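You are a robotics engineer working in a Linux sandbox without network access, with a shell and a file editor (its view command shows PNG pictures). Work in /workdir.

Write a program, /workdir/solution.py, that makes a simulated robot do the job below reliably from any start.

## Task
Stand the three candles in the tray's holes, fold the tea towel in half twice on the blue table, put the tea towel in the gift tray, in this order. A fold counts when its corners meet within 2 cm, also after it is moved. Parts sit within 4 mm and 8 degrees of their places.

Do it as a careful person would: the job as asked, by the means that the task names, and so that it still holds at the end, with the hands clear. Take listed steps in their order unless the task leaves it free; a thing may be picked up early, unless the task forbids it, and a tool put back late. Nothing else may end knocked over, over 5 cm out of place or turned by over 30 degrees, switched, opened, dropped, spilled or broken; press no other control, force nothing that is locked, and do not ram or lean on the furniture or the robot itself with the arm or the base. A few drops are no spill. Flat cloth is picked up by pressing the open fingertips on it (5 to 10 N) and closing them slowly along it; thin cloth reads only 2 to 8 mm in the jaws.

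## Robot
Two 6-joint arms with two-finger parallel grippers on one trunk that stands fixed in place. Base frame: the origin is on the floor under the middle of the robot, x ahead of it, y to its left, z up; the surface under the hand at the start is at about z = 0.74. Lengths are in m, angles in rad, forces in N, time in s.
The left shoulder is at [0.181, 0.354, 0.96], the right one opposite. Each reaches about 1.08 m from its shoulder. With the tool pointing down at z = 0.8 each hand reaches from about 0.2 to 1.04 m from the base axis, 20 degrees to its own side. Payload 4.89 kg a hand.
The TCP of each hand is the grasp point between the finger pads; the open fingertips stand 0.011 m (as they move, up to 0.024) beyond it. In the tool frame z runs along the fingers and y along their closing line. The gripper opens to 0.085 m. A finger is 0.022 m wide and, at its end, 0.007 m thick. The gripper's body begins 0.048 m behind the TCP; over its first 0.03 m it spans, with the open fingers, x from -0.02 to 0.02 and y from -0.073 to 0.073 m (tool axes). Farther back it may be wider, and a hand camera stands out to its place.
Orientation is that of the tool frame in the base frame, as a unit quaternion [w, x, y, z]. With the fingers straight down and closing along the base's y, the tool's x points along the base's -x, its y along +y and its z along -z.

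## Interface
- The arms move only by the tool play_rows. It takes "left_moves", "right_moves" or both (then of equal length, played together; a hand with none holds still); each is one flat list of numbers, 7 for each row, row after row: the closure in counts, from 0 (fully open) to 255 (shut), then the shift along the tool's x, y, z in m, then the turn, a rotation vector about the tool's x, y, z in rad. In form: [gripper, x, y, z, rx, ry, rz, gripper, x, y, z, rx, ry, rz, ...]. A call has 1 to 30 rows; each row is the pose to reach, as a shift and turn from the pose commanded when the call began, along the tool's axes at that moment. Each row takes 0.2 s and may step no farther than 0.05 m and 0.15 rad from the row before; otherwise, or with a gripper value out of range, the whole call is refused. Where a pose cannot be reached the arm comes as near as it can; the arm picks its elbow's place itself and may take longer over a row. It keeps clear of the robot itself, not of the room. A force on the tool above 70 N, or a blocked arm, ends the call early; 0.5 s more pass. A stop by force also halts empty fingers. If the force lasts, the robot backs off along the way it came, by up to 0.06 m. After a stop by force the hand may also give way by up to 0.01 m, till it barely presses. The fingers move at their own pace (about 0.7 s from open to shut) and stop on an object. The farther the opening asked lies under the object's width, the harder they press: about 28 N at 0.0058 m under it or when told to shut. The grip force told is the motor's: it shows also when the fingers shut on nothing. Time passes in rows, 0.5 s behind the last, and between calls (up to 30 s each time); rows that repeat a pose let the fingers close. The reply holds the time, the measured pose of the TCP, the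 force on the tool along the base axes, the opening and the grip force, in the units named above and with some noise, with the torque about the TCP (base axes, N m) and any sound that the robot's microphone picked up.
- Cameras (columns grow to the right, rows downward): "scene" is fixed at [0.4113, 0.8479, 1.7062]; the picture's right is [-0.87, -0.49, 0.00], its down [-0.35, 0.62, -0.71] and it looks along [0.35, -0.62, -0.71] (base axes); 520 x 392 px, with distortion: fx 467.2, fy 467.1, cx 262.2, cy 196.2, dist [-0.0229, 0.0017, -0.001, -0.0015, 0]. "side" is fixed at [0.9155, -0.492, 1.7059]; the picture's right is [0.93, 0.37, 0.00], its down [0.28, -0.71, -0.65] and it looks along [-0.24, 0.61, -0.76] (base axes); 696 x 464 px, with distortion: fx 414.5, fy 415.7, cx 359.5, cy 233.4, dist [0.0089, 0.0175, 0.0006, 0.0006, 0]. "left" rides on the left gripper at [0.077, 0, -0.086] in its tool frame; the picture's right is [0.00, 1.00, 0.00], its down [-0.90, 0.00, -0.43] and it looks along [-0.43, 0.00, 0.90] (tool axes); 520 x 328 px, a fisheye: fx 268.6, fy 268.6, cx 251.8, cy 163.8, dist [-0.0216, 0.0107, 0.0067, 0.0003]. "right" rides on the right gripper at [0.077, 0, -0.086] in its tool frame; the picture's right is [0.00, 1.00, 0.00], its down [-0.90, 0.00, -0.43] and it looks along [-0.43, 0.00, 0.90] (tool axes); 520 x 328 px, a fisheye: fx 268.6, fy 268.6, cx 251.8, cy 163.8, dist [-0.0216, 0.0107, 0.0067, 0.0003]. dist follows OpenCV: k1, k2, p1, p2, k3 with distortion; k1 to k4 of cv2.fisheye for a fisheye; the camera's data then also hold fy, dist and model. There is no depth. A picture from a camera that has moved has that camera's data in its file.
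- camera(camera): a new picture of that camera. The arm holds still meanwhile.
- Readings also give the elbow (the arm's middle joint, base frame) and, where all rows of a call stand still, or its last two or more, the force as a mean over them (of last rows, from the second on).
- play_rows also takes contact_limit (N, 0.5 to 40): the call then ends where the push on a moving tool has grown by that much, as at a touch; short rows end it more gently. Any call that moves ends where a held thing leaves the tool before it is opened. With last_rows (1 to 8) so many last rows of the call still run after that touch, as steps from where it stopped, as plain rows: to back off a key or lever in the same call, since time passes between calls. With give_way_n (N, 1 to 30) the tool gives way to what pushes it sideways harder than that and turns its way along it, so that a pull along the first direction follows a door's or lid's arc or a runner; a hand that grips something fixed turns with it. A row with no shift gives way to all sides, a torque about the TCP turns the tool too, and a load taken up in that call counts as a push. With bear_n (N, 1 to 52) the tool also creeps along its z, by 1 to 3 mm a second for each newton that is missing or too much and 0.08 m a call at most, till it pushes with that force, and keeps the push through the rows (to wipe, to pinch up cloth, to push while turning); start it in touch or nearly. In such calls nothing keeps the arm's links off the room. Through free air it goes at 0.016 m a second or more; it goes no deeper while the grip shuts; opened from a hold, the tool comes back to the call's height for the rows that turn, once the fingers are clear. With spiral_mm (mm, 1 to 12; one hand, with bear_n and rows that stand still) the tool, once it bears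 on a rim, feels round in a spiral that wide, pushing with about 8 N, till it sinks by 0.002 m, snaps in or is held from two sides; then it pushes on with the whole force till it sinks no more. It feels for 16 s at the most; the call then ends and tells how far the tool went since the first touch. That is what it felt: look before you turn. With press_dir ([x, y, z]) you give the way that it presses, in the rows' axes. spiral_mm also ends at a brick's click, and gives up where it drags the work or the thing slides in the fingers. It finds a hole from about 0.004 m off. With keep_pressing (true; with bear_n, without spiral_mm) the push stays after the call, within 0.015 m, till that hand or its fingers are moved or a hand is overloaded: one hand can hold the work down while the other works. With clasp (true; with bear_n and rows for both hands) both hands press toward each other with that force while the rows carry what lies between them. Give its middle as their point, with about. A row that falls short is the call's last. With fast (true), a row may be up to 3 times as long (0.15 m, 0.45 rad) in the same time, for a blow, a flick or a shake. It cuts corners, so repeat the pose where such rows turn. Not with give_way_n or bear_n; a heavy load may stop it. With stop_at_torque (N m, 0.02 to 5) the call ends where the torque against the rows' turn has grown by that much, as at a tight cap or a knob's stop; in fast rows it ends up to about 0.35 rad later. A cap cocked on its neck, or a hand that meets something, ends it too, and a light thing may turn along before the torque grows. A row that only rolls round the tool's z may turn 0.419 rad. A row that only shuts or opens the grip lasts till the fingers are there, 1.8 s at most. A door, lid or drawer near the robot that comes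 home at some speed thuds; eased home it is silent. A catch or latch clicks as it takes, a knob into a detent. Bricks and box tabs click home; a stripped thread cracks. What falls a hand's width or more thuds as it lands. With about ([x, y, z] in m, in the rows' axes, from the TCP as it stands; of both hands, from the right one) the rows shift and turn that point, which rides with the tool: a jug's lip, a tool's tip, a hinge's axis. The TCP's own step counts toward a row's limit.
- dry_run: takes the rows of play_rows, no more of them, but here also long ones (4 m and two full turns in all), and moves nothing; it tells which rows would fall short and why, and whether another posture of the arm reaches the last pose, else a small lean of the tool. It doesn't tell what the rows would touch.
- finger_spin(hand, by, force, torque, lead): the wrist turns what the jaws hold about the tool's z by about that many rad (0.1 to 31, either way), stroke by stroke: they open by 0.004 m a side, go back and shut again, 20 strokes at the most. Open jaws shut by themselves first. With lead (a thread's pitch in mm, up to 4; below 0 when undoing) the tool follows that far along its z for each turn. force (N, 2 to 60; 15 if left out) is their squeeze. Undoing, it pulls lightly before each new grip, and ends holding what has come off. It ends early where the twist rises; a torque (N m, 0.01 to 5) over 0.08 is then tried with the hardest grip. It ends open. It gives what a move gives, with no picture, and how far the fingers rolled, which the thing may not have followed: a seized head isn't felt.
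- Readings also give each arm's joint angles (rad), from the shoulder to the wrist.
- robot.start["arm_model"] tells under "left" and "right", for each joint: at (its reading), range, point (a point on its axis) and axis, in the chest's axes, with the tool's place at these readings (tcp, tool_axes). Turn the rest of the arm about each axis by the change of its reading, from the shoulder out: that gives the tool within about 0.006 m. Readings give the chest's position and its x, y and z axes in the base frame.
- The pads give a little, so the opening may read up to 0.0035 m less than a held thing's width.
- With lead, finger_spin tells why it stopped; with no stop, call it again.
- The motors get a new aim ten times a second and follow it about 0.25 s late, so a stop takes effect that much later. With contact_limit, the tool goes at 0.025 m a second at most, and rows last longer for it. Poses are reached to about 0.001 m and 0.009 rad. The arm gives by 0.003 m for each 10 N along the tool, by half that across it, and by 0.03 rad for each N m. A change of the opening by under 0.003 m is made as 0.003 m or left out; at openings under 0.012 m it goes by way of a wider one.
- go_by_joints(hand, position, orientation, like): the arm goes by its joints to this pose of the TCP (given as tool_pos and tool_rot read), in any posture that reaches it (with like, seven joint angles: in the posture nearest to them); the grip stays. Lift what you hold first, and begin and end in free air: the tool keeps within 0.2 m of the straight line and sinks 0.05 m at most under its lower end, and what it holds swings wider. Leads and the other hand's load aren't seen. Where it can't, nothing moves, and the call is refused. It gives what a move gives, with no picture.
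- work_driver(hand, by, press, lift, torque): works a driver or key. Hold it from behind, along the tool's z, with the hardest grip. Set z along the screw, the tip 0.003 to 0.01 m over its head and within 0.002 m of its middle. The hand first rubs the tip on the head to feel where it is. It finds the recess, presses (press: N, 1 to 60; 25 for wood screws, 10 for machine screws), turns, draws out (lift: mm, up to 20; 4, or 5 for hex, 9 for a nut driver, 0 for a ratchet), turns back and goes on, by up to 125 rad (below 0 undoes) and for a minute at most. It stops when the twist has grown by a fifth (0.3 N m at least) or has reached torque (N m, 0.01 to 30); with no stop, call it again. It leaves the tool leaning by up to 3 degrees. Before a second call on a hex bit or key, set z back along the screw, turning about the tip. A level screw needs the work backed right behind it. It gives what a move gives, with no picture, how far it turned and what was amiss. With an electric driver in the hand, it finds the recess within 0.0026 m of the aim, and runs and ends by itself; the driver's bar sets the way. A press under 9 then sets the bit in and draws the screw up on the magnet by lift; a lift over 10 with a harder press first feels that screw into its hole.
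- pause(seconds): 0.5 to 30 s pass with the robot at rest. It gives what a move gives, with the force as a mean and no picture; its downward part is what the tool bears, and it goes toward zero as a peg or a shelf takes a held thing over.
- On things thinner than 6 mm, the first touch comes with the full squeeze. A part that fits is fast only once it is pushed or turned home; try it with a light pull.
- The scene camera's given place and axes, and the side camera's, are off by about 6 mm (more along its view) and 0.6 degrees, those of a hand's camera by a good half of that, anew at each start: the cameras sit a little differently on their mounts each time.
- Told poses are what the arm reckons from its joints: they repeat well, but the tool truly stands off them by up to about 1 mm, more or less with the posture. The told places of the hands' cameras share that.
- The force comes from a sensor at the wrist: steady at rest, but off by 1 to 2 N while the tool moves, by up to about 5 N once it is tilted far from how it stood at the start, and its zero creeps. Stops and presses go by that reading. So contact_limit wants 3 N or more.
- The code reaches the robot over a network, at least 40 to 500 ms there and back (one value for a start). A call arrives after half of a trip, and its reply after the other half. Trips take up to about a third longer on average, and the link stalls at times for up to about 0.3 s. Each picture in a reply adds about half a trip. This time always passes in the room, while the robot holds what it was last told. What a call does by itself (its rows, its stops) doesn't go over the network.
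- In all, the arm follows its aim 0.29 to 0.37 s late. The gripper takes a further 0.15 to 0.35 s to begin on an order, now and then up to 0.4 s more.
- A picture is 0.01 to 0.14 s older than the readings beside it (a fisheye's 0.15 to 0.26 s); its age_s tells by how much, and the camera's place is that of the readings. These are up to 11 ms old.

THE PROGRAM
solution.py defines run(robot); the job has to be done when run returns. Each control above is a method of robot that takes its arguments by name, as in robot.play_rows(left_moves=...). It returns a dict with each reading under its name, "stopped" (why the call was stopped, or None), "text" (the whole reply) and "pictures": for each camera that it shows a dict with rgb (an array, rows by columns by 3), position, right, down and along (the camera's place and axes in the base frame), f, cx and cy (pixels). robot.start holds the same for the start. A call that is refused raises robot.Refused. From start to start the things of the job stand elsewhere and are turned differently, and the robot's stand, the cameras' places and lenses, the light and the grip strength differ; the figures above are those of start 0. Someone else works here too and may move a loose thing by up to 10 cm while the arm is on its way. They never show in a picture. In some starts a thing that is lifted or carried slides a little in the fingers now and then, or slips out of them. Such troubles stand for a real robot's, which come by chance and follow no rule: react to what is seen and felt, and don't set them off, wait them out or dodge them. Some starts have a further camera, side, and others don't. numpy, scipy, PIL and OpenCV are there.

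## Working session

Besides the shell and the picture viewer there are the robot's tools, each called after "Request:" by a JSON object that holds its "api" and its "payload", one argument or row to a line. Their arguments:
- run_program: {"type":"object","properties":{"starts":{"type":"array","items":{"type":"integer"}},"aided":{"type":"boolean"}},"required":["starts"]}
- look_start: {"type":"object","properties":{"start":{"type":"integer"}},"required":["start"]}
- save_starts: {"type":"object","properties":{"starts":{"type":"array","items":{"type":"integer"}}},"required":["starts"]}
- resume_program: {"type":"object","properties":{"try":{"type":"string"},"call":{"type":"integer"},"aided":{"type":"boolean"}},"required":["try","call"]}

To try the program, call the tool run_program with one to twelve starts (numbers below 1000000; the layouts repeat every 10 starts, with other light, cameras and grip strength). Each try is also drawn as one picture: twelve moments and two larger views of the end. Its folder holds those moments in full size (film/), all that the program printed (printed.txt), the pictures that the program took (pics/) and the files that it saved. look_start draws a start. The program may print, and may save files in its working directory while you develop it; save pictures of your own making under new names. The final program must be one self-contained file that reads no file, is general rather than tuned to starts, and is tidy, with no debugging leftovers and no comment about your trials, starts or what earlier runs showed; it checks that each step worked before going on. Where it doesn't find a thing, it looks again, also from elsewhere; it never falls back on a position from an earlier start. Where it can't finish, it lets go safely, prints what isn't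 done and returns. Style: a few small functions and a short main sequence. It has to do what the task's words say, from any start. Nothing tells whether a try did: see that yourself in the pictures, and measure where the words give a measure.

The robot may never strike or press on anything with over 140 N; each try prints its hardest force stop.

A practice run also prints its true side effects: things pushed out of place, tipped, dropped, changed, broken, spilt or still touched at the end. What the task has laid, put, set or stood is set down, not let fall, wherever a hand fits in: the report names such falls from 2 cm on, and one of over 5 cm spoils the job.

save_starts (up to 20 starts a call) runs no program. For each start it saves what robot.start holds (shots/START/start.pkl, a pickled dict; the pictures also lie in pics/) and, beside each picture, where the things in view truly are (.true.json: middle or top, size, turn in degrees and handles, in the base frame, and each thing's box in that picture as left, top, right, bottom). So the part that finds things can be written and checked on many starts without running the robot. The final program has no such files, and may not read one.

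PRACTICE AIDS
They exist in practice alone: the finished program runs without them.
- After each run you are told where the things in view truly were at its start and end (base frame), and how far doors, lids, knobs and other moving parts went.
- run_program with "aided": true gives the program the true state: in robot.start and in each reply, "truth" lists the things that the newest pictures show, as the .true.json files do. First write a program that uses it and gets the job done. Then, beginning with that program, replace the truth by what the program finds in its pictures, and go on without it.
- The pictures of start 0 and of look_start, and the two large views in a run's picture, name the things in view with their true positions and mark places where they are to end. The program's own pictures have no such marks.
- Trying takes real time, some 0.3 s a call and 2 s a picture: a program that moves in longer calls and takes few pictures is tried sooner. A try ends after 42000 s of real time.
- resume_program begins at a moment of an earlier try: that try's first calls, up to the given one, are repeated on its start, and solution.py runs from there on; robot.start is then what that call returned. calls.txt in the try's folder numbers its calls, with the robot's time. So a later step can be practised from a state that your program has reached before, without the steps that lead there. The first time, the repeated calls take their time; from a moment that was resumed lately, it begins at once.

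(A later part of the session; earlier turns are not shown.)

```bash
cd /workdir; cat src/fold1.py src/fold2.py devhead.py exp_017.py
```

```text
def depth_at(cloth, edge, u):
    """How far the cloth reaches from its straight edge at this place."""
    return 0.02 + cloth.extent(edge.at(u, 0.02), edge.deep)


def end_at(cloth, edge, sign, v):
    """The point of the towel's short edge on this side that is this far from its straight long edge."""
    return edge.at(sign * (0.15 + cloth.extent(edge.at(sign * 0.15, v), sign * edge.left)), v)


def flat_edge(cloth):
    """The straight long edge of the towel if more than the half next to it lies flat, with its stripes in view."""
    edge = cloth.long_edge()
    if edge is None or depth_at(cloth, edge, 0) < 0.235:
        return None
    insets = np.arange(0.004, 0.058, 0.002)
    for sign, v in itertools.product((1, -1), (0.06, 0.12, 0.16, 0.19, 0.21)):
        end = end_at(cloth, edge, sign, v)
        red = cloth.at(cloth.red, end - sign * np.outer(insets, edge.left))
        cloth.dev = getattr(cloth, "dev", []) + [(round(1000 * abs(edge.uv(end)[0])), round(float(red.sum()), 1), round(1000 * red @ insets / (red.sum() + 1e-9)))]  # dev
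        if (abs(sign * edge.uv(end)[0] - TOWEL_LENGTH / 2) > 0.035 or red.sum() < 4
                or abs(red @ insets / red.sum() - np.mean(STRIPES) - 0.002) > 0.008):
            return None
    return edge


def crease_grip(hand, xy, crease):
    """The pose that pinches up a fold along this direction."""
    return reach_tip(hand, xy, 0, near_bearing(hand, xy, heading(crease), np.pi), roll=0)


def turned(yaw, crease):
    """The yaw nearest to this one that has the held fold along the direction crease."""
    return yaw + wrap(heading(crease) - yaw, np.pi)


def fold_lengthwise(arms, scene, cloth, edge):
    """Lifts the flat towel by the middles of its short edges and lays it down doubled. Returns the lane, or None."""
    signs = max((dict(zip(HANDS, order)) for order in ((1, -1), (-1, 1))),
                key=lambda signs: arm_gap({hand: edge.at(sign * 0.23, 0.18) for hand, sign in signs.items()}))
    cloth = see_closer(arms, scene, cloth, {hand: edge.at(sign * 0.22, 0.1) for hand, sign in signs.items()})
    edge = cloth.long_edge()
    if edge is None:
        return None
    corners = {hand: edge.at(sign * TOWEL_LENGTH / 2, 0) for hand, sign in signs.items()}
    ends = {hand: corner + TOWEL_WIDTH / 2 * unit(end_at(cloth, edge, signs[hand], TOWEL_WIDTH / 2) - corner)
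            for hand, corner in corners.items()}
    crease = unit(ends["left"] - ends["right"])
    poses = {hand: crease_grip(hand, ends[hand] - SIDE[hand] * 0.016 * crease, crease) for hand in HANDS}
    arms.log(f"ends {[np.round(1000 * edge.uv(e)) for e in ends.values()]} true {np.round(1000 * edge.uv(cloth_truth(arms))).astype(int).tolist()} off {[np.round(1000 * edge.uv(fingertips(e))) for e in poses.values()]}")  # dev
    if any(abs(edge.deep @ (fingertips(poses[hand]) - ends[hand])) > 0.003 for hand in HANDS):
        return None
    pinch(arms, poses, 0.055)
    length, slack = TOWEL_WIDTH / 2 - 0.005, np.linalg.norm(hand_gap(arms)) - 0.006
    lane = find_lane(scene, length, TOWEL_LENGTH, {hand: SIDE[hand] * slack / 2 for hand in HANDS}, [("right", 0, 0)], edge.yaw)
    arms.log(f"fold1 {lane.info}")  # dev
    yaws = {hand: turned(pose[3], lane.left) for hand, pose in poses.items()}
    lift(arms, {hand: lane.at(u, 0.03 - length) for hand, u in lane.holds.items()}, length + 0.06, yaws)
    gap = stretch(arms, TOWEL_LENGTH + 0.01) or slack
    lane.holds = {hand: np.sign(u) * (gap - 0.005) / 2 for hand, u in lane.holds.items()}
    lay(arms, lane, lane.way(0.003, length / 2), yaws)
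    release(arms, dict.fromkeys(HANDS, 0.005 * lane.deep))
    return lane


def strip_edge(cloth, crease_side):
    """A frame at the middle of the open edge of the once folded towel, v towards its crease."""
    middle, along, _, _ = bounding_box(cloth.points)
    box = Frame(middle, across(along) * np.sign(across(along) @ crease_side))
    left, right = (box.at(u, -cloth.extent(box.at(u, 0), -box.deep)) for u in (0.2, -0.2))
    edge = Frame((left + right) / 2, across(right - left))
    left, right = (cloth.extent(edge.at(0, 0.05), sign * edge.left) for sign in (1, -1))
    return Frame(edge.at((left - right) / 2, 0), edge.deep)


def see_strip(arms, scene, lane):
    """The open edge of the towel that was folded once in this lane, and its depth; None if the layers don't match."""
    targets = {hand: at_height(lane.at(0.17 * np.sign(u), -0.09), TABLE_Z) for hand, u in lane.holds.items()}
    arms.tag = "strip"  # dev
    cloth = Cloth(scene, look_at(arms, targets, 0.36, slant=0.15, offset=0.2))
    if cloth.share < 0.4:
        return None
    edge = strip_edge(cloth, lane.deep)
    depths = np.array([depth_at(cloth, edge, u) for u in (-0.21, -0.15, -0.07, 0.07, 0.15, 0.21)])
    length = 2 * cloth.extent(edge.at(0, 0.05), edge.left)
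    report(arms, "strip", edge)  # dev
    arms.log(f"STRIP depths {np.round(1000 * depths).astype(int).tolist()} length {length:.3f} corners {[round(float(k.likeness), 2) for k in cloth.corners]}")  # dev
    if np.abs(depths - 0.174).max() > 0.0115 or abs(length - TOWEL_LENGTH) > 0.0075:
        return None
    return edge, depths[2:4].mean()


NOSE = 0.02  # how much of the second fold is between the fingers
PACKET_HANG = TOWEL_LENGTH / 2 - NOSE


def raise_ridge(arms, xy, direction):
    """Pinches the first crease at xy and lets go: a ridge of both layers stays standing in this direction."""
    pose = crease_grip("right", xy, direction)
    pinch(arms, {"right": pose}, 0.055)
    arms.move({"right": [raised(pose, pose[2] + 0.008)] * 2}, cloth=True)
    arms.grip({"right": 0.04})
    arms.move({"right": [raised(pose, pose[2] + 0.045)]})


def holds_cloth(arms):
    """Whether the right hand has several layers between its fingers."""
    return arms.width("right") > 0.0015


def clasp(arms, pose, opening=0.04):
    """Shuts the fingers on a ridge that stands under this pose, without touching the cloth beside it."""
    def at(width):
        return raised(pose, pose[2] - finger_retreat(width))

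    arms.move({"right": [raised(pose, arms.aim["right"][2]), at(opening)]}, jaws={"right": opening})
    arms.play({"right": [(at(share * opening), max(share - 0.3, 0) * opening) for share in (1, 0.65, 0.3, 0, 0)]})
    arms.log(f"clasped {opening}", "right")  # dev


def scoop(arms, nose):
    """One finger holds the folded towel down while the other turns the fold up against it."""
    yaw = near_bearing("right", nose.origin, heading(nose.left), np.pi)
    outwards = np.sign(across(towards(yaw)) @ nose.deep)
    tilt = reach_tip("right", nose.at(0, -0.012), 0, yaw, roll=-0.06 * outwards)[4]

    def pose(opening):
        slope = np.interp(opening, [0, 0.012, 0.02, 0.04], [0.12, 0.25, 0.25, -0.06])
        tips = tip_pose(nose.at(0, opening / 2 - 0.038), 0.003 + opening * slope / 2 - 0.008 * abs(slope),
                        yaw, tilt, slope * outwards)
        return raised(tips, tips[2] - finger_retreat(opening))

    openings = np.linspace(0.052, 0, 10)
    press_on(arms, {"right": pose(openings[0])}, openings[0])
    offset = np.r_[0, 0, arms.aim["right"][2] - pose(openings[0])[2], 0, 0, 0]
    arms.log(f"down {offset[2]:.4f} reach {spare_reach('right', pose(openings[0])):.3f}", "right")  # dev
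    arms.play({"right": [(pose(now) + offset, soon * (soon > 0.012))
                         for now, soon in zip([*openings, 0, 0], [*openings[1:], 0, 0, 0])]})
    arms.log("scooped", "right")  # dev


class Berth(Frame):
    """Where the twice folded towel is laid: its fold is held over the origin at last, the rest trails towards -v.
    floor and rim: the heights above the table of what it lies on and of what it is drawn over."""

    def __init__(self, origin, deep, floor=0.0, rim=0.0):
        super().__init__(origin, deep)
        self.floor, self.rim, self.holds = floor, rim, {"right": 0}


def table_berth(scene):
    """Just inside the table's near edge, where the right hand works best."""
    ends = scene.table.at(np.arange(-0.5, 0.5, 0.005), PACKET_HANG + 0.027)
    outline = np.array([ends + u * scene.table.left + v * scene.table.deep for u in (-0.095, 0.095) for v in (-0.3, -0.1, 0.03)])
    cost = np.abs(distance_to("right", ends) - 0.65) - 20 * np.minimum(free_margin(scene, outline).min(axis=0), 0)
    return Berth(ends[cost.argmin()], scene.table.deep)


def tray_berth(scene):
    return Berth(scene.tray.at(0, -0.083), scene.tray.deep, TRAY_FLOOR - TABLE_Z, TRAY_RIM - TABLE_Z)


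def berth_front(scene, berth):
    """How far back the packet hangs clear of the table's near edge."""
    return min(-0.3, (-0.06 - scene.table.uv(berth.origin)[1]) / (berth.deep @ scene.table.deep))


def hang_packet(arms, scene, berth, yaw):
    """Lifts the towel by its second fold and brings it in front of the berth."""
    lift(arms, {"right": berth.at(0, berth_front(scene, berth))}, PACKET_HANG + 0.04 + berth.rim, {"right": yaw}, arms.aim["right"][4])


def lay_packet(arms, scene, berth, sweep=0.03, speed=0.15):
    """Draws the hanging towel over the near edge into the berth, which smooths it, and lets go."""
    sweep = max(sweep, berth.rim + sweep - 0.012)
    way = [(berth_front(scene, berth), sweep), (-0.2, sweep), (-0.04, berth.floor + 0.035), (0, berth.floor + 0.012)]
    lay(arms, berth, way, {"right": arms.aim["right"][3]}, arms.aim["right"][4], speed)
    arms.laid = arms.aim["right"]  # dev
    release(arms, {"right": 0.004 * berth.deep}, 0.03)


def fold_across(arms, scene, edge, depth, hover=0.008, **variant):
    """Lifts the strip by a ridge across its middle and lays it down doubled."""
    raise_ridge(arms, edge.at(0, depth - 0.018), edge.deep)
    snap(arms, "ridge", edge)  # dev
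    clasp(arms, reach_tip("right", edge.at(0, depth / 2 + 0.003), hover, arms.aim["right"][3], roll=0))
    snap(arms, "clasp", edge)  # dev
    if holds_cloth(arms):
        berth = table_berth(scene)
        hang_packet(arms, scene, berth, turned(arms.aim["right"][3] + 0.5, berth.left))
        lay_packet(arms, scene, berth, **variant)


def packet_nose(cloth, ahead):
    """A frame at the middle of the second fold, v away from the cloth."""
    middle, along, _, _ = bounding_box(cloth.points)
    box = Frame(middle, along * np.sign(along @ ahead))
    left, right = (box.at(u, cloth.extent(box.at(u, 0), box.deep)) for u in (0.05, -0.05))
    front = Frame((left + right) / 2, across(right - left))
    left, right = (cloth.extent(front.at(0, -0.04), sign * front.left) for sign in (1, -1))
    return Frame(front.at((left - right) / 2, 0), front.deep)


def see_packet(arms, scene, berth):
    """The nose of the twice folded towel in this berth and how far its corners may be apart; or None."""
    arms.tag = "tray" if berth.rim else "packet"  # dev
    cloth = Cloth(scene, look_at(arms, {"right": at_height(berth.at(0, -0.115), TABLE_Z)}, 0.36, berth.yaw, 0.0, 0.2))
    if not 0.2 < cloth.share < 0.34:
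        report(arms, f"no packet {cloth.share:.2f}")  # dev
        return None
    nose = packet_nose(cloth, berth.deep)
    lengths = [0.03 + cloth.extent(nose.at(u, -0.03), -nose.deep) for u in (-0.06, 0, 0.06)]
    widths = [sum(cloth.extent(nose.at(0, v), sign * nose.left) for sign in (1, -1)) for v in (-0.03, -0.12, -0.21)]
    arms.log(f"PACKET lengths {np.round(1000 * np.array(lengths)).astype(int).tolist()} widths {np.round(1000 * np.array(widths)).astype(int).tolist()}")  # dev
    report(arms, arms.tag, nose)  # dev
    return nose, 2 * np.hypot(max(max(lengths) - 0.252, 0), max(widths[-1] - 0.177, 0))


def cloth_truth(arms):
    return np.array(arms.thing("tea towel")[0]["own_corners"])


def report(arms, tag, frame=None):
    if not arms.thing("tea towel"):
        return None
    t = arms.thing("tea towel")[0]
    c = np.array(t["own_corners"])
    apart = np.linalg.norm(c[:, None] - c, axis=-1)
    if frame is not None:
        c[:, :2] = frame.uv(c); c[:, 2] -= CLOTH_Z
    arms.log(f"== {tag}: {np.round(c * 1000).astype(int).tolist()} open {t['lies_open']} top {t['top_z']} pairs {np.sort(np.round(1000 * apart[np.triu_indices(4, 1)]).astype(int)).tolist()}")
    return np.array(t["own_corners"])


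def see(arms, scene, tag, frame=None):
    arms.tag = tag
    cloth = see_towel(arms, scene)
    if not arms.thing("tea towel"):
        side_look(arms, "x")
    cloth.true = report(arms, tag, frame)
    return cloth


def side_look(arms, tag, frame=None):
    arms.truth = arms.robot.camera(camera="scene").get("truth") or arms.truth
    arms.calls += 1
    report(arms, tag, frame)



def resumed(robot):
    robot.start = {**robot.pause(seconds=0.5), "pictures": {}}
    arms = Arms(robot)
    here = arms.pose("right")
    key = min(SCENES, key=lambda k: np.linalg.norm(np.array(SCENES[k]["right"]) - here[:3]) + abs(SCENES[k]["clock"] - arms.readings["clock"]))
    p = SCENES[key]
    table = Frame(*p["table"][:2]); table.length, table.depth = p["table"][2:]
    scene = Scene(table, Frame(*p["tray"]))
    scene.fixtures = spatial.KDTree(np.array(p["back"] + [(9, 9)]))
    arms.rest = {hand: rest_pose(hand, bearing(hand, table.at(SIDE[hand] * table.length / 2, 0))) for hand in HANDS}
    back = np.array(p["back"])
    pickle.dump(dict(table=vars(scene.table), tray=vars(scene.tray), back=back), open("scene.pkl", "wb"))
    arms.log(f"resumed {key}")
    return arms, scene, p



def snap(arms, tag, frame=None, hand="right"):
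    arms.tag = tag
    arms.look(hand)
    if not arms.thing("tea towel"):
        side_look(arms, tag, frame)
    else:
        report(arms, tag, frame)


def fold_once(arms, scene, cap=620):
    last, attempt = [], 0
    for n in range(24):
        if arms.readings["clock"] > cap:
            return None
        with contextlib.suppress(Stuck):
            arms.tag = f"s{n}"
            cloth = see_towel(arms, scene, attempt)
            if not arms.thing("tea towel"):
                side_look(arms, "x")
            cloth.true = report(arms, f"s{n}")
            edge = flat_edge(cloth)
            arms.log(f"share {cloth.share:.2f} corners {[round(float(k.likeness), 2) for k in cloth.corners]} {'FLAT' if edge else ''}")
            arms.tag = "flat"
            if edge and (lane := fold_lengthwise(arms, scene, cloth, edge)):
                if strip := see_strip(arms, scene, lane):
                    return strip
                last = []
            elif cloth.share < 0.05 or not (last := open_out(arms, scene, cloth, last)):
                attempt += 1
    return None


def run(robot):
    arms = Arms(robot)
    rng = np.random.default_rng(int(abs(robot.start["pictures"]["scene"]["position"][0]) * 1e4))

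    def variant():
        v = dict(sweep=float(rng.choice([0.025, 0.04])), speed=float(rng.choice([0.08, 0.2])))
        arms.log(f"!VARIANT {v}")
        return v

    scene = find_scene(arms)
    arms.log(f"CANDLES {place_candles(arms, scene)}")
    strip = fold_once(arms, scene)
    if not strip:
        return
    hover = float(rng.choice([0.005, 0.008]))
    arms.log(f"!HOVER {hover}")
    fold_across(arms, scene, *strip, hover, **variant())
    berth = table_berth(scene)
    for n in range(9):
        if n == 4 or (n < 4 and arms.readings["clock"] > 680):
            break
        if not (packet := see_packet(arms, scene, berth)):
            return
        scoop(arms, packet[0])
        snap(arms, "scooped", packet[0])
        if holds_cloth(arms):
            hang_packet(arms, scene, berth, arms.aim["right"][3] + wrap(berth.yaw - packet[0].yaw))
            lay_packet(arms, scene, berth, **variant())
    arms.tag = "holes"
    sight_holes(arms, scene)
    for n in range(2):
        if not (packet := see_packet(arms, scene, berth)):
            return
        scoop(arms, packet[0])
        snap(arms, "scooped", packet[0])
        if holds_cloth(arms):
            break
    berth = tray_berth(scene)
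    hang_packet(arms, scene, berth, arms.aim["right"][3] + wrap(berth.yaw - packet[0].yaw))
    arms.tag = "hung"
    view = arms.look("right")
    arms.log(f"in place {tray_in_place(view, scene.tray)} {view.dev}")
    lay_packet(arms, scene, berth, **variant())
    see_packet(arms, scene, berth)
    for n in range(3):
        if arms.readings["clock"] > 760:
            break
        go(arms, {"right": raised(arms.laid, arms.laid[2] + 0.06)}, 0.04)
        clasp(arms, raised(arms.laid, arms.laid[2] - 0.002), 0.04)
        if holds_cloth(arms):
            hang_packet(arms, scene, berth, arms.laid[3])
            lay_packet(arms, scene, berth, **variant())
        see_packet(arms, scene, berth)
    if arms.readings["clock"] < 780:
        fold_once(arms, scene, arms.readings["clock"] + 45)
```

```bash
cd /workdir; cat runs/019_start76/log.txt; cat t29.py; ls runs/019_start76
```

```text
#0 [0s clk 275.6] resumed 013_start76:122
#4 [47s clk 285.5] pinched 0.055 r:[ 0.77  -0.012  0.766 -0.006  0.004  0.002] w=0.0036 F=[ 0.2 -0.4  9. ]
#9 [92s clk 293.3] clasped 0.04 r:[ 0.703 -0.011  0.772 -0.006 -0.002 -0.   ] w=0.0032 F=[0.2 0.  0. ]
#10 [131s clk 297.4] lifted r:[ 0.999 -0.175  1.036  1.577 -0.002 -0.498] w=0.0032 F=[-0.2 -0.1 -1.3]
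#13 [211s clk 306.5] == top 0: [[-75, 226, 1], [-63, 251, 6], [-67, 253, 2], [-62, 245, 0]] open 0.25 top 0.773 pairs [6, 9, 10, 23, 28, 28]
#14 [249s clk 311.0] lifted r:[ 0.998 -0.178  1.037  1.573 -0.002 -0.496] w=0.0032 F=[ 0.2 -0.3 -0.5]
#16 [285s clk 314.4] == top 1: [[-72, 226, 0], [-66, 251, 6], [-71, 251, 1], [-68, 244, 0]] open 0.25 top 0.774 pairs [7, 8, 9, 18, 25, 26]
#17 [336s clk 318.7] lifted r:[ 0.998 -0.178  1.037  1.575 -0.004 -0.498] w=0.0032 F=[-0.5 -0.8 -0.4]
#19 [397s clk 322.1] == top 2: [[-75, 230, 0], [-63, 250, 7], [-64, 253, 3], [-63, 246, 0]] open 0.25 top 0.773 pairs [5, 8, 8, 20, 24, 26]
#24 [497s clk 330.1] == side N free: [[-78, 206, 0], [-68, 216, 8], [-69, 224, 5], [-66, 222, 2]] open 0.26 top 0.766 pairs [5, 9, 9, 16, 20, 21]
#25 [500s clk 331.5] SHORT 0.063  r:[ 0.516 -0.176  0.741  1.571 -0.007 -1.293] w=0.0748 F=[0.4 0.  0.1]
exec(open('dev2.py').read())
ims=[]
for d in sys.argv[1:]:
  for e in views(d):
    t=e['tag']; r=e['view'].rgb
    if t.startswith('side'): ims.append(label(cv2.resize(r[30:140,165:335][::-1,::-1],None,fx=2.7,fy=2.7,interpolation=cv2.INTER_CUBIC),t))
    elif t in('scooped','hung','clasp'): ims.append(label(cv2.resize(r[130:328,100:405],None,fx=1.5,fy=1.5,interpolation=cv2.INTER_CUBIC),t))
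    elif t in('packet','tray'): ims.append(label(cv2.resize(r[10:240,80:435],None,fx=1.29,fy=1.29,interpolation=cv2.INTER_CUBIC),t))
grid(ims,4)
calls.txt
film
film.png
log.txt
pics
printed.txt
scene.pkl
solution.py
views.pkl
```

```bash
cd /workdir; cat src/candles.py
```

```text
CANDLE_GRIP = CANDLE_HEIGHT - 0.012  # the grasp point above the candle's foot
CLEAR_Z = TABLE_Z + 0.14  # empty fingers pass over everything at this height
FAR_AWAY = (9, 9)
VIEWPOINTS = [(0, 0), (0.12, 0.08), (-0.12, -0.08), (0.08, -0.1)]  # shifts of a survey: to the left, and outwards


class Scene:
    """What is known of the table and the things on it."""

    def __init__(self, table, tray):
        self.table, self.tray = table, tray
        self.candles, self.seated, self.neighbours, self.clutter = [], [], [], np.zeros((0, 2))
        self.fixtures = None

    def room(self, points, ignoring):
        """How far these points are from the things on the table, but for the one at `ignoring`."""
        others = self.clutter[(np.linalg.norm(self.clutter - ignoring, axis=1) > 0.075)
                              & ~in_tray(self.tray, self.clutter, 0.04)]
        rims = [candle + circle(CANDLE_RADIUS) for candle in self.neighbours]
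        return spatial.KDTree(np.vstack([others, *rims, *self.seated, FAR_AWAY])).query(points)[0]


def reach_pose(hand, xy, z, most=0.95, turn=0.0):
    """The pose at this point with the least tilt that the arm reaches; None if there is none."""
    for lean in np.arange(0, most + 0.01, 0.05):
        pose = pose_at((*xy, z), bearing(hand, xy) + turn, lean)
        if spare_reach(hand, pose) > (0.012 if lean < 0.62 else 0.003):
            return pose
    return None


def nearer_hand(xy):
    return min(HANDS, key=lambda hand: distance_to(hand, xy))


def raised(pose, z):
    return np.array([*pose[:2], z, *pose[3:]])


def route(arms, hand, goal):
    """The way of an empty hand to a pose: up first, and down last."""
    here = arms.aim[hand]
    return [within_reach(hand, raised(pose, CLEAR_Z)) for pose in (here, goal) if pose[2] < CLEAR_Z - 0.01] + [goal]


def least_gap(poses, stages):
    """How near the arms come when the hands go from these poses through these stages."""
    gaps = []
    for stage in stages:
        ends = {**poses, **stage}
        gaps.append(arm_gap({hand: np.linspace(poses[hand], ends[hand], 12) for hand in HANDS}).min())
        poses = ends
    return min(gaps)


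def go(arms, goals, opening=JAW_SPAN):
    """Takes the empty hands to their poses, or to rest; one after the other where they might meet."""
    poses = {**arms.rest, **goals}
    turns = [[{hand: poses[hand]} for hand in order] for order in itertools.permutations(HANDS)]
    plans = [[poses], *turns, *([{hand: arms.rest[hand] for hand in last}, first, last] for first, last in turns)]
    for stage in max(plans, key=lambda plan: min(least_gap(arms.aim, plan), 0.25)):
        for _ in range(3):
            arms.move({hand: route(arms, hand, pose) for hand, pose in stage.items()}, jaws=dict.fromkeys(goals, opening))
            if all(np.linalg.norm(arms.pose(hand)[:3] - pose[:3]) < 0.025 for hand, pose in stage.items()):
                break
        else:
            arms.log("STUCK")  # dev
            raise Stuck


def look_at(arms, targets, distance, yaw=None, slant=0.3, offset=0.3):
    """A view of each hand's target from this near, or from as near as the arm gets."""
    def nearest_pose(hand):
        poses = (view_pose(hand, targets[hand], distance + more, yaw, slant, offset) for more in (0, 0.1, 0.2, 0.4))
        return next((pose for pose in poses if pose is not None), arms.rest[hand])

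    go(arms, {hand: nearest_pose(hand) for hand in targets})
    return [arms.look(hand) for hand in targets]


def survey(arms, middle, yaw, attempt=0, distance=0.6):
    """One view of each half of the table; from other places with each attempt."""
    left, out = VIEWPOINTS[attempt % len(VIEWPOINTS)]
    frame = Frame(middle, towards(yaw))
    targets = {hand: at_height(frame.at(left + 0.27 * SIDE[hand], out), TABLE_Z) for hand in HANDS}
    return look_at(arms, targets, distance, yaw, 0.3, 0.2)


def note_things(scene, views):
    """Updates the standing candles and the covered places of the table from these views."""
    scene.candles = []
    for view in views:
        for candle in find_candles(view, scene.table, scene.tray):
            if (np.linalg.norm(candle - view.position[:2]) < 0.65 and any(reach_pose(hand, candle, CLEAR_Z) is not None for hand in HANDS)
                    and all(np.linalg.norm(candle - known) > 0.035 for known in scene.candles)):
                scene.candles.append(candle)
    grid = table_grid(scene.table, 0.005, 0.015)
    blue = np.max([view.sample(view.blue(), at_height(grid, TABLE_Z)) for view in views], axis=0)
    scene.clutter = grid[opened(blue < 0.4, 2)]


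def find_scene(arms):
    """Finds the table, the tray and the candles; None if they aren't to be seen."""
    start = [View(picture) for picture in arms.robot.start["pictures"].values()]
    middle = np.median(table_points(start), axis=0)
    for attempt in range(len(VIEWPOINTS)):
        views = survey(arms, middle - 0.12 * unit(middle), heading(middle), attempt)
        table = find_table(views)
        trays = [tray for view in views if table and (tray := find_tray(view, table))]
        if trays:
            arms.rest = {hand: rest_pose(hand, bearing(hand, table.at(SIDE[hand] * table.length / 2, 0))) for hand in HANDS}
            scene = Scene(table, trays[-1])
            note_things(scene, views)
            back = scene.clutter[table.uv(scene.clutter)[:, 1] > table.depth - 0.15]
            scene.fixtures = spatial.KDTree(np.vstack([back, FAR_AWAY]))
            pickle.dump(dict(table=vars(scene.table), tray=vars(scene.tray), back=back), open("scene.pkl", "wb"))  # dev
            return scene
    return None


def free_spot(scene, candle, hands, reach, room, edge=0.08):
    """A place for this candle on the table, with room round it and within reach of these hands."""
    grid = table_grid(scene.table, 0.01, edge).reshape(-1, 2)
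    grid = grid[~in_tray(scene.tray, grid, room)]
    far = np.max([distance_to(hand, grid) for hand in hands], axis=0)
    cost = (8 * np.maximum(far - reach, 0) + 10 * (far > reach + 0.115) + 0.5 * np.linalg.norm(grid - candle, axis=1)
            - 25 * np.minimum(scene.room(grid, candle), room))
    return grid[cost.argmin()]


def carry_way(scene, hand, start, end):
    """The way of a candle's foot from start to end: round what lies between or, failing that, over it."""
    ways = []
    for detour in np.arange(-0.24, 0.25, 0.03):
        share = np.linspace(0, 1, int((np.linalg.norm(end - start) + 2 * abs(detour)) / 0.035) + 2)[:, None]
        way = start + share * (end - start) + detour * np.sin(np.pi * share) * across(unit(end - start))
        height = np.where(in_tray(scene.tray, way, 0.065), TRAY_RIM + 0.022, TABLE_Z + 0.022)
        height[1:-1][scene.room(way[1:-1], start) < 0.05] = TABLE_Z + 0.11
        height = np.maximum(height, ndimage.maximum_filter1d(height, 3) - 0.02)
        depth, far = scene.table.uv(way)[:, 1], distance_to(hand, way)
        astray = depth.min() < min(0.06, depth[0], depth[-1]) or far.max() > max(0.88, far[0], far[-1])
        ways.append((np.sum(height - TABLE_Z) + 9 * astray * abs(detour) / 0.03, np.column_stack([way, height])))
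    return min(ways, key=lambda entry: entry[0])[1]


def holds_candle(arms, hand):
    return 0.036 < arms.width(hand) < 0.05


def sight_candle(arms, scene, hand, spot):
    """Looks closely for a standing candle near this spot and returns its exact place, or None."""
    for _ in range(3):
        view, = look_at(arms, {hand: at_height(spot, TABLE_Z + CANDLE_HEIGHT)}, 0.23)
        seen = [candle for candle in find_candles(view, scene.table, scene.tray) if np.linalg.norm(candle - spot) < 0.15]
        nearest, *scene.neighbours = sorted(seen, key=lambda candle: np.linalg.norm(candle - spot)) or [None]
        if nearest is None or np.linalg.norm(nearest - spot) < 0.03:
            return nearest
        spot = nearest
    return None


def grip_turn(scene, hand, spot):
    """How far the hand is to turn from the arm's direction so that its fingers pass the candles nearby."""
    def room(turn):
        fingers = spot + np.outer([-0.04, 0.04], across(towards(bearing(hand, spot) + turn)))
        return spatial.distance.cdist(fingers, [*scene.neighbours, FAR_AWAY]).min()

    turns = [turn for turn in (0, 0.4, -0.4, 0.8, -0.8, 1.2, -1.2) if reach_pose(hand, spot, CLEAR_Z, turn=turn) is not None]
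    return max(turns, key=lambda turn: min(room(turn), 0.044), default=0)


def grasp_candle(arms, hand, pose, opening=0.068):
    go(arms, {hand: raised(pose, pose[2] + 0.04)}, opening)
    if not arms.move({hand: [pose]}, contact_limit=5):
        arms.grip({hand: 0.03})
    arms.log(f"grasp {pose}", hand)  # dev
    return holds_candle(arms, hand)


def carry_candle(arms, scene, hand, start, end, floor):
    """Takes the candle at start and brings it over end. Returns whether the hand still holds it."""
    turn = grip_turn(scene, hand, start)
    poses = [reach_pose(hand, xy, z, turn=by) for xy, by in ((start, turn), (end, 0)) for z in (TABLE_Z + CANDLE_GRIP, CLEAR_Z)]
    if any(pose is None for pose in poses):
        return False
    tilt = max(pose[4] for pose in poses)
    feet = [(*start, TABLE_Z), *carry_way(scene, hand, start, end), (*end, floor + 0.035)]
    turns = np.interp(range(len(feet)), [2, len(feet) - 0.99], [turn, 0])
    way = [pose_at((x, y, z + CANDLE_GRIP), bearing(hand, (x, y)) + by, tilt) for (x, y, z), by in zip(feet, turns)]
    if grasp_candle(arms, hand, way[0]):
        arms.move({hand: way[1:]})
    arms.log(f"carried to {end} top {max(f[2] for f in feet):.3f}", hand)  # dev
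    return holds_candle(arms, hand)


def let_go(arms, hand):
    arms.grip({hand: max(0.056, arms.jaws[hand])})
    arms.move({hand: [raised(arms.aim[hand], max(CLEAR_Z, arms.aim[hand][2]))]})


def lower(arms, hand, z, force=6):
    """Lowers the hand towards this height till what it holds touches."""
    arms.move({hand: [raised(arms.aim[hand], z - 0.004)]}, contact_limit=force)
    arms.log("lowered " + arms.text()[:40], hand)  # dev


def seat_candle(arms, hand):
    """Lowers the held candle into the hole under it, feeling for the hole if it meets the rim. Returns whether it is in."""
    def seated():
        return (arms.pose(hand)[2] < TRAY_FLOOR + CANDLE_GRIP + 0.005
                or held_lid_height(arms.look(hand), arms.pose(hand)) < TRAY_FLOOR + CANDLE_HEIGHT + 0.006)

    for force in (6, 12):
        lower(arms, hand, TRAY_FLOOR + CANDLE_GRIP, force)
        if seated():
            return True
    down = axes(arms.aim[hand]).T @ [0, 0, -1]
    arms.play({hand: [(arms.aim[hand], arms.jaws[hand])] * 2}, bear_n=8, spiral_mm=5, press_dir=list(map(float, down)))
    arms.log("spiral " + arms.text(), hand)  # dev
    return seated()


def put_back(arms, hand, spot):
    """Stands the held candle on the table again."""
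    back = pose_at((*spot, TABLE_Z + CANDLE_GRIP + 0.035), bearing(hand, spot), arms.aim[hand][4])
    arms.move({hand: [within_reach(hand, raised(pose, CLEAR_Z + 0.04)) for pose in (arms.aim[hand], back)] + [back]})
    arms.log("PUT BACK")  # dev
    lower(arms, hand, TABLE_Z + CANDLE_GRIP)


def sight_holes(arms, scene):
    """Looks closely at the insert; returns the places of its empty holes, or None if it isn't seen."""
    for distance in (0.26, 0.26, 0.45, 0.26):
        view, = look_at(arms, {"right": at_height(scene.tray.origin, INSERT_TOP)}, distance, scene.tray.yaw, 0.2, 0.25)
        expected, tray = scene.tray.origin, find_tray(view, scene.table)
        scene.tray = tray or scene.tray
        if tray and distance < 0.3 and np.linalg.norm(tray.origin - expected) < 0.04:
            shade = np.log(view.rgb[..., 0] + 10)
            fits = [fit_disc(view, shade, tray.at(k * HOLE_PITCH, 0.003), HOLE_RADIUS, INSERT_TOP) for k in (-1, 0, 1)]
            scene.seated = [tray.at(k * HOLE_PITCH, 0) for k, (_, clarity) in zip((-1, 0, 1), fits) if clarity <= 0.35]
            arms.log(f"holes {fits}")  # dev
            return [hole for hole, clarity in fits if clarity > 0.35]
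    return None


def relay_candle(arms, scene, spot):
    """The left hand brings a candle to where the right one reaches it; returns that place, or None."""
    spot = sight_candle(arms, scene, "left", spot)
    if spot is None:
        return None
    relay = free_spot(scene, spot, HANDS, 0.9, 0.07)
    scene.clutter = scene.clutter[np.linalg.norm(scene.clutter - spot, axis=1) > 0.05]
    held = carry_candle(arms, scene, "left", spot, relay, TABLE_Z)
    if held:
        lower(arms, "left", TABLE_Z + CANDLE_GRIP)
    let_go(arms, "left")
    return relay if held else None


def fetch_candle(arms, scene, spot, hole):
    """Stands the candle near this spot in the hole. Returns whether all went as meant."""
    if reach_pose("right", spot, CLEAR_Z, most=0.5) is None:
        spot = relay_candle(arms, scene, spot)
    if spot is None or (spot := sight_candle(arms, scene, "right", spot)) is None:
        return False
    held = carry_candle(arms, scene, "right", spot, hole, INSERT_TOP)
    scene.clutter = scene.clutter[np.linalg.norm(scene.clutter - spot, axis=1) > 0.05]
    seated = held and tray_in_place(arms.look("right"), scene.tray) and seat_candle(arms, "right")
    if not seated and holds_candle(arms, "right"):
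        put_back(arms, "right", spot)
    let_go(arms, "right")
    return seated


def lying_grip(middle, foot, floor):
    """The grip across a lying candle that leans most towards its foot: that lean, the hand and the pose."""
    place = (*(middle - 0.015 * foot), floor + CANDLE_RADIUS + 0.01)
    for sign in (1, -1):
        for lean in np.arange(0.5, -0.61, -0.05):
            for hand in reversed(HANDS):
                pose = pose_at(place, near_bearing(hand, place, heading(sign * foot)), sign * lean)
                if min(spare_reach(hand, pose), spare_reach(hand, raised(pose, CLEAR_Z))) > 0.012:
                    return min(lean, sign), hand, pose
    return None


def stand_up_candle(arms, scene, views):
    """Stands a fallen candle up again or, if no hand can lean enough for that, lays it where one can."""
    hints = [hint for view in views if (hint := find_fallen(view, scene.table, scene.tray))]
    if not hints:
        return
    middle = max(hints, key=lambda hint: hint[0])[1]
    floor = TRAY_FLOOR if in_tray(scene.tray, middle) else TABLE_Z
    view, = look_at(arms, {nearer_hand(middle): at_height(middle, floor)}, 0.3, slant=0.05, offset=0.2)
    fallen = find_fallen(view, scene.table, scene.tray)
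    arms.log(f"fallen {fallen} {fallen and lying_grip(*fallen[1:], floor)}")  # dev
    if not fallen or fallen[0] < 2.2 or not (grip := lying_grip(*fallen[1:], floor)):
        return
    lean, hand, start = grip
    spot = free_spot(scene, middle, [hand], 0.78, 0.15, edge=0.18)
    yaw = bearing(hand, spot) + np.copysign(np.pi / 2, start[3] - bearing(hand, start))
    end = (pose_at((*spot, TABLE_Z + 0.052), yaw, lean - np.pi / 2) if lean > 0.19
           else pose_at((*spot, TABLE_Z + 0.032), yaw, start[4]))
    if grasp_candle(arms, hand, start, 0.058):
        arms.move({hand: [raised(start, CLEAR_Z), raised(end, CLEAR_Z + 0.02), raised(end, end[2] + 0.025)]})
        lower(arms, hand, end[2] - 0.01)
    let_go(arms, hand)


def place_candle(arms, scene, holes, attempt):
    """One try at filling the first of these holes; it looks for the candles first if none are known."""
    if not scene.candles or not holes:
        views = survey(arms, scene.table.at(0.03, 0.22), scene.table.yaw, attempt)
        note_things(scene, views)
        arms.log(f"candles {scene.candles}")  # dev
        if not scene.candles or not holes:
            stand_up_candle(arms, scene, views)
            return
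    scene.candles.sort(key=lambda candle: -distance_to("right", candle))
    if not fetch_candle(arms, scene, scene.candles.pop(), holes[0]):
        scene.candles = []


def place_candles(arms, scene):
    """Returns whether all three holes have their candles."""
    for attempt in range(16):
        with contextlib.suppress(Stuck):
            holes = sight_holes(arms, scene)
            if holes == []:
                return True
            place_candle(arms, scene, holes, attempt)
    return False
```

```bash
cd /workdir; cat runs/019_start76/calls.txt | tail -12 | cut -c1-400; sed -i "s/elif t in('packet','tray')/elif t.startswith('top'): ims.append(label(cv2.resize(r[40:260,90:420],None,fx=1.39,fy=1.35,interpolation=cv2.INTER_CUBIC),t))\n    elif t in('packet','tray')/" t29.py; python3 t29.py 019_start76
```

```text
138 314.4 s play_rows
139 314.7 s camera
140 318.7 s play_rows
141 322.1 s play_rows
142 322.3 s camera
143 326.3 s play_rows
144 326.5 s camera
145 328.5 s play_rows
146 330.1 s play_rows
147 330.4 s camera
148 331.5 s play_rows
149 331.7 s camera
```

View /workdir/pics/m.png

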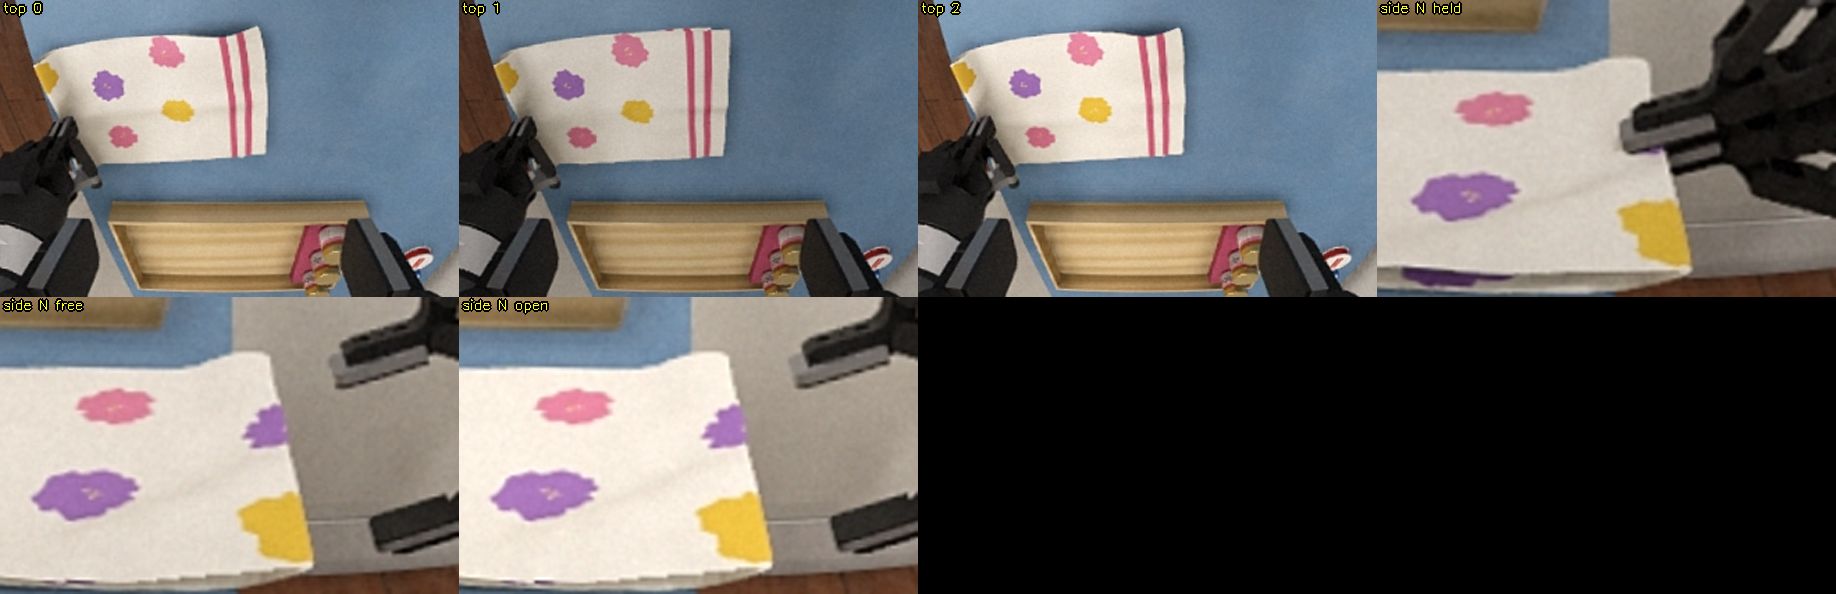

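View /workdir/runs/019_start76/film.png

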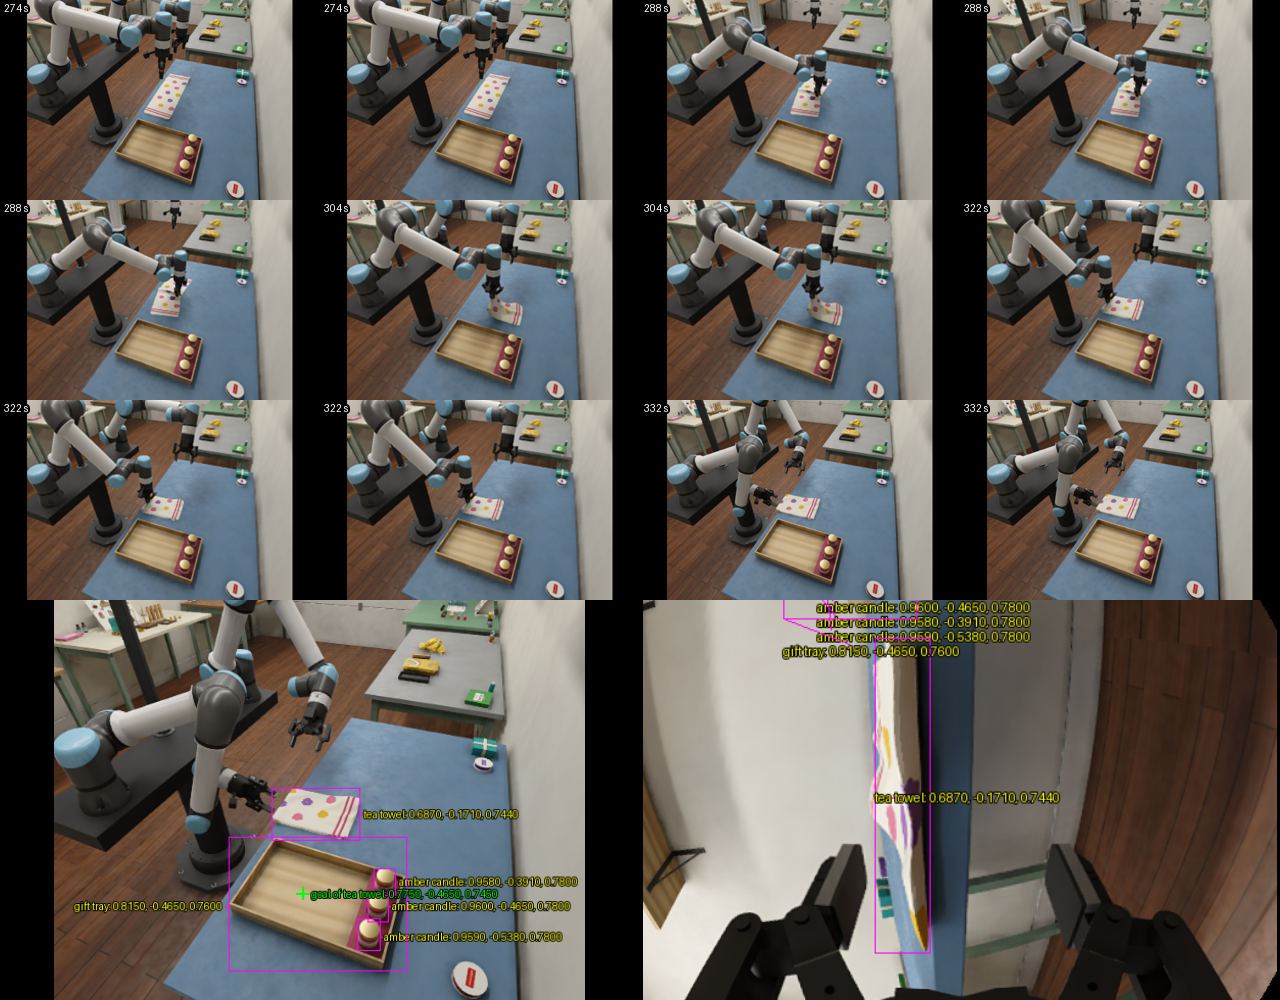

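```bash
cd /workdir; grep -h SHORT runs/*/log.txt | cut -c1-260 | sed 's/^#[0-9]* \[[^]]*\] //' | sort | uniq | head -40; cat runs/019_start76/printed.txt | head -20; ls runs/019_start76/film runs/019_start76/pics; cat runs/019_start76/pics/*149*left.json 2>/dev/null | head -30
```

```text
SHORT 0.001  l:[ 0.944  0.328  0.768 -0.01   0.004  0.002] w=0.0000 F=[-0.4 -0.3 -0.4]
SHORT 0.001  r:[ 0.937 -0.038  0.77  -0.001  0.186  0.078] w=0.0024 F=[-1.3 -0.2  0.7]
SHORT 0.002  l:[ 0.944  0.328  0.769 -0.01   0.002  0.002] w=0.0000 F=[-0.4 -0.1 -0.4]
SHORT 0.002 hardest press of base, trunk or arm so far: 38 N | stops so far: 3, the hardest at 90 N | stopped in row 2 (right hand): the force on the tool passed its limit at 90 N (the readings are from after the stop); the commanded pos
SHORT 0.002 stopped in row 16 (left hand): the held thing left the tool; the commanded pose is now the measured one r:[ 0.79  -0.206  1.143  0.    -0.002  0.   ] w=0.0000 F=[ 0.3 -0.9  0.7]
SHORT 0.002 stopped in row 21 (left hand): the held thing left the tool; the commanded pose is now the measured one l:[ 0.938  0.343  0.767  0.002 -0.002  0.002] w=0.0000 F=[-0.1  0.5  0.5]
SHORT 0.002 stopped in row 21 (left hand): the held thing left the tool; the commanded pose is now the measured one r:[ 0.939 -0.222  0.769  0.006 -0.004 -0.006] w=0.0023 F=[-1.1  0.4  0.7]
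SHORT 0.003  r:[ 0.938 -0.038  0.772 -0.001  0.186  0.078] w=0.0024 F=[-1.2 -0.8  1.1]
SHORT 0.004 stopped in row 16 (left hand): the held thing left the tool; the commanded pose is now the measured one l:[0.789 0.294 1.142 0.    0.002 0.006] w=0.0000 F=[0.2 0.1 0.1]
SHORT 0.007 stopped in row 25 (left hand): the held thing left the tool; the commanded pose is now the measured one l:[ 0.77   0.57   0.77   0.206  0.004 -0.004] w=0.0000 F=[ 0.2  0.  -0.7]
SHORT 0.008  l:[ 0.469 -0.467  1.348 -0.783  1.171 -0.415] w=0.0029 F=[1.7 1.3 2.3]
SHORT 0.008  l:[ 0.706 -0.179  1.353  0.001  0.589 -0.54 ] w=0.0031 F=[ 0.7  2.5 -0.8]
SHORT 0.008  l:[ 0.726 -0.174  1.356 -0.262  0.755 -0.381] w=0.0064 F=[-1.6  1.4 -1. ]
SHORT 0.008  l:[ 0.74   0.189  1.137 -0.004 -0.     0.006] w=0.0061 F=[-0.1 -2.6 -0.4]
SHORT 0.008  l:[ 0.744  0.284  1.138 -0.    -0.006  0.004] w=0.0123 F=[-0.3 -0.4 -0.7]
SHORT 0.008  l:[ 0.748  0.396  1.138 -0.    -0.006  0.004] w=0.0032 F=[-0.5 -0.8 -0.6]
SHORT 0.008  l:[ 0.958  0.547  0.827 -0.263  0.004  0.003] w=0.0403 F=[-0.7  1.   0.6]
SHORT 0.008  r:[0.69  0.176 0.766 0.022 0.004 0.014] w=0.0060 F=[-1.   2.9 17.3]
SHORT 0.009  l:[ 0.7   -0.176  1.356 -0.002  0.586 -0.54 ] w=0.0028 F=[-0.3  1.3  0.1]
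SHORT 0.009  l:[ 0.709 -0.092  1.354  0.003  0.511 -0.396] w=0.0027 F=[0.1 0.7 0. ]
SHORT 0.009  l:[ 0.711 -0.17   1.354  0.006  0.576 -0.528] w=0.0036 F=[1.8 0.4 0.8]
SHORT 0.009  l:[ 0.741  0.357  1.137 -0.002 -0.012  0.004] w=0.0045 F=[-0.2  0.8 -0.2]
SHORT 0.009  l:[ 0.748  0.284  1.138 -0.    -0.014  0.006] w=0.0072 F=[-0.3  0.  -0.6]
SHORT 0.009  l:[ 0.961  0.505  0.827 -0.     0.     0.002] w=0.0400 F=[-0.3  0.4 -0.1]
SHORT 0.009  l:[ 0.969  0.373  0.827 -0.002  0.002  0.008] w=0.0405 F=[-0.1  0.5 -0.2]
SHORT 0.009  r:[ 0.703 -0.05   0.774  0.516  0.015] w=0.0064 F=[ 4.6  0.5 14.8]
SHORT 0.009  r:[ 0.864 -0.639  1.139  0.386  0.11  -0.087] w=0.0036 F=[-0.9  0.8 -0.2]
SHORT 0.009  r:[ 0.872 -0.611  1.139  0.395  0.109 -0.087] w=0.0048 F=[-0.5 -0.2 -0.2]
SHORT 0.009  r:[ 0.875 -0.627  1.138  0.391  0.113 -0.088] w=0.0032 F=[0.1 0.8 0.1]
SHORT 0.009  r:[ 0.886 -0.055  1.352 -0.669  0.421  0.783] w=0.0024 F=[-2.   1.2 -1.2]
SHORT 0.009  r:[0.689 0.148 0.77  0.738 0.007] w=0.0055 F=[-0.5  1.3 20.9]
SHORT 0.009 hardest press of base, trunk or arm so far: 59 N | stops so far: 1 l:[ 0.461 -0.335  1.112  0.004  0.543] w=0.0851 F=[-0.1  2.1  0.5]
SHORT 0.010  l:[ 0.722  0.463  0.827  0.068 -0.    -0.004] w=0.0400 F=[-0.9  0.1  1.1]
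SHORT 0.010  l:[ 0.957  0.299  0.827 -0.006 -0.     0.006] w=0.0403 F=[ 0.9 -0.5  0.1]
SHORT 0.010  r:[ 0.747 -0.313  0.766 -0.795  0.008  0.006] w=0.0047 F=[-0.8 -0.8 22.5]
SHORT 0.010  r:[ 1.015 -0.058  0.831  0.001  0.466  0.187] w=0.0404 F=[-0.2 -1.7 -0.1]
SHORT 0.010  r:[0.67  0.34  0.769 0.895 0.312] w=0.0100 F=[-2.2  2.4 17.8]
SHORT 0.010  r:[0.786 0.189 0.768 0.01  0.204 0.003] w=0.0061 F=[-0.6  0.7 15.5]
SHORT 0.010 stops so far: 3, the hardest at 76 N r:[ 0.876 -0.107  0.77   0.362  0.009] w=0.0084 F=[ 0.2  1.5 21.6]
SHORT 0.011  r:[ 0.742 -0.312  0.767 -0.786 -0.008 -0.001] w=0.0044 F=[ 0.2 -0.3  1.3]
Traceback (most recent call last):
  File "solution.py", line 1590, in run
    take_overhang(arms, brink, 0, "N")
    ~~~~~~~~~~~~~^^^^^^^^^^^^^^^^^^^^^
  File "solution.py", line 1562, in take_overhang
    arms.play({"right": [(level_pose(brink, u, -0.006, 0.003 - 0.57 * w, w), w) for w in openings]})
    ~~~~~~~~~^^^^^^^^^^^^^^^^^^^^^^^^^^^^^^^^^^^^^^^^^^^^^^^^^^^^^^^^^^^^^^^^^^^^^^^^^^^^^^^^^^^^^^^
  File "solution.py", line 161, in play
    self.readings = self.robot.play_rows(**moves, **options)
                    ~~~~~~~~~~~~~~~~~~~~^^^^^^^^^^^^^^^^^^^^
Refused: row 1 steps farther than a row can; nothing moved
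runs/019_start76/film:
00_274s.png
01_274s.png
02_288s.png
03_288s.png
04_288s.png
05_304s.png
06_304s.png
07_322s.png
08_322s.png
09_322s.png
10_332s.png
11_332s.png

runs/019_start76/pics:
155_right.json
155_right.png
171_left.json
171_left.png
174_left.json
174_left.png
178_left.json
178_left.png
180_left.json
180_left.png
183_left.json
183_left.png
185_left.json
185_left.png
```

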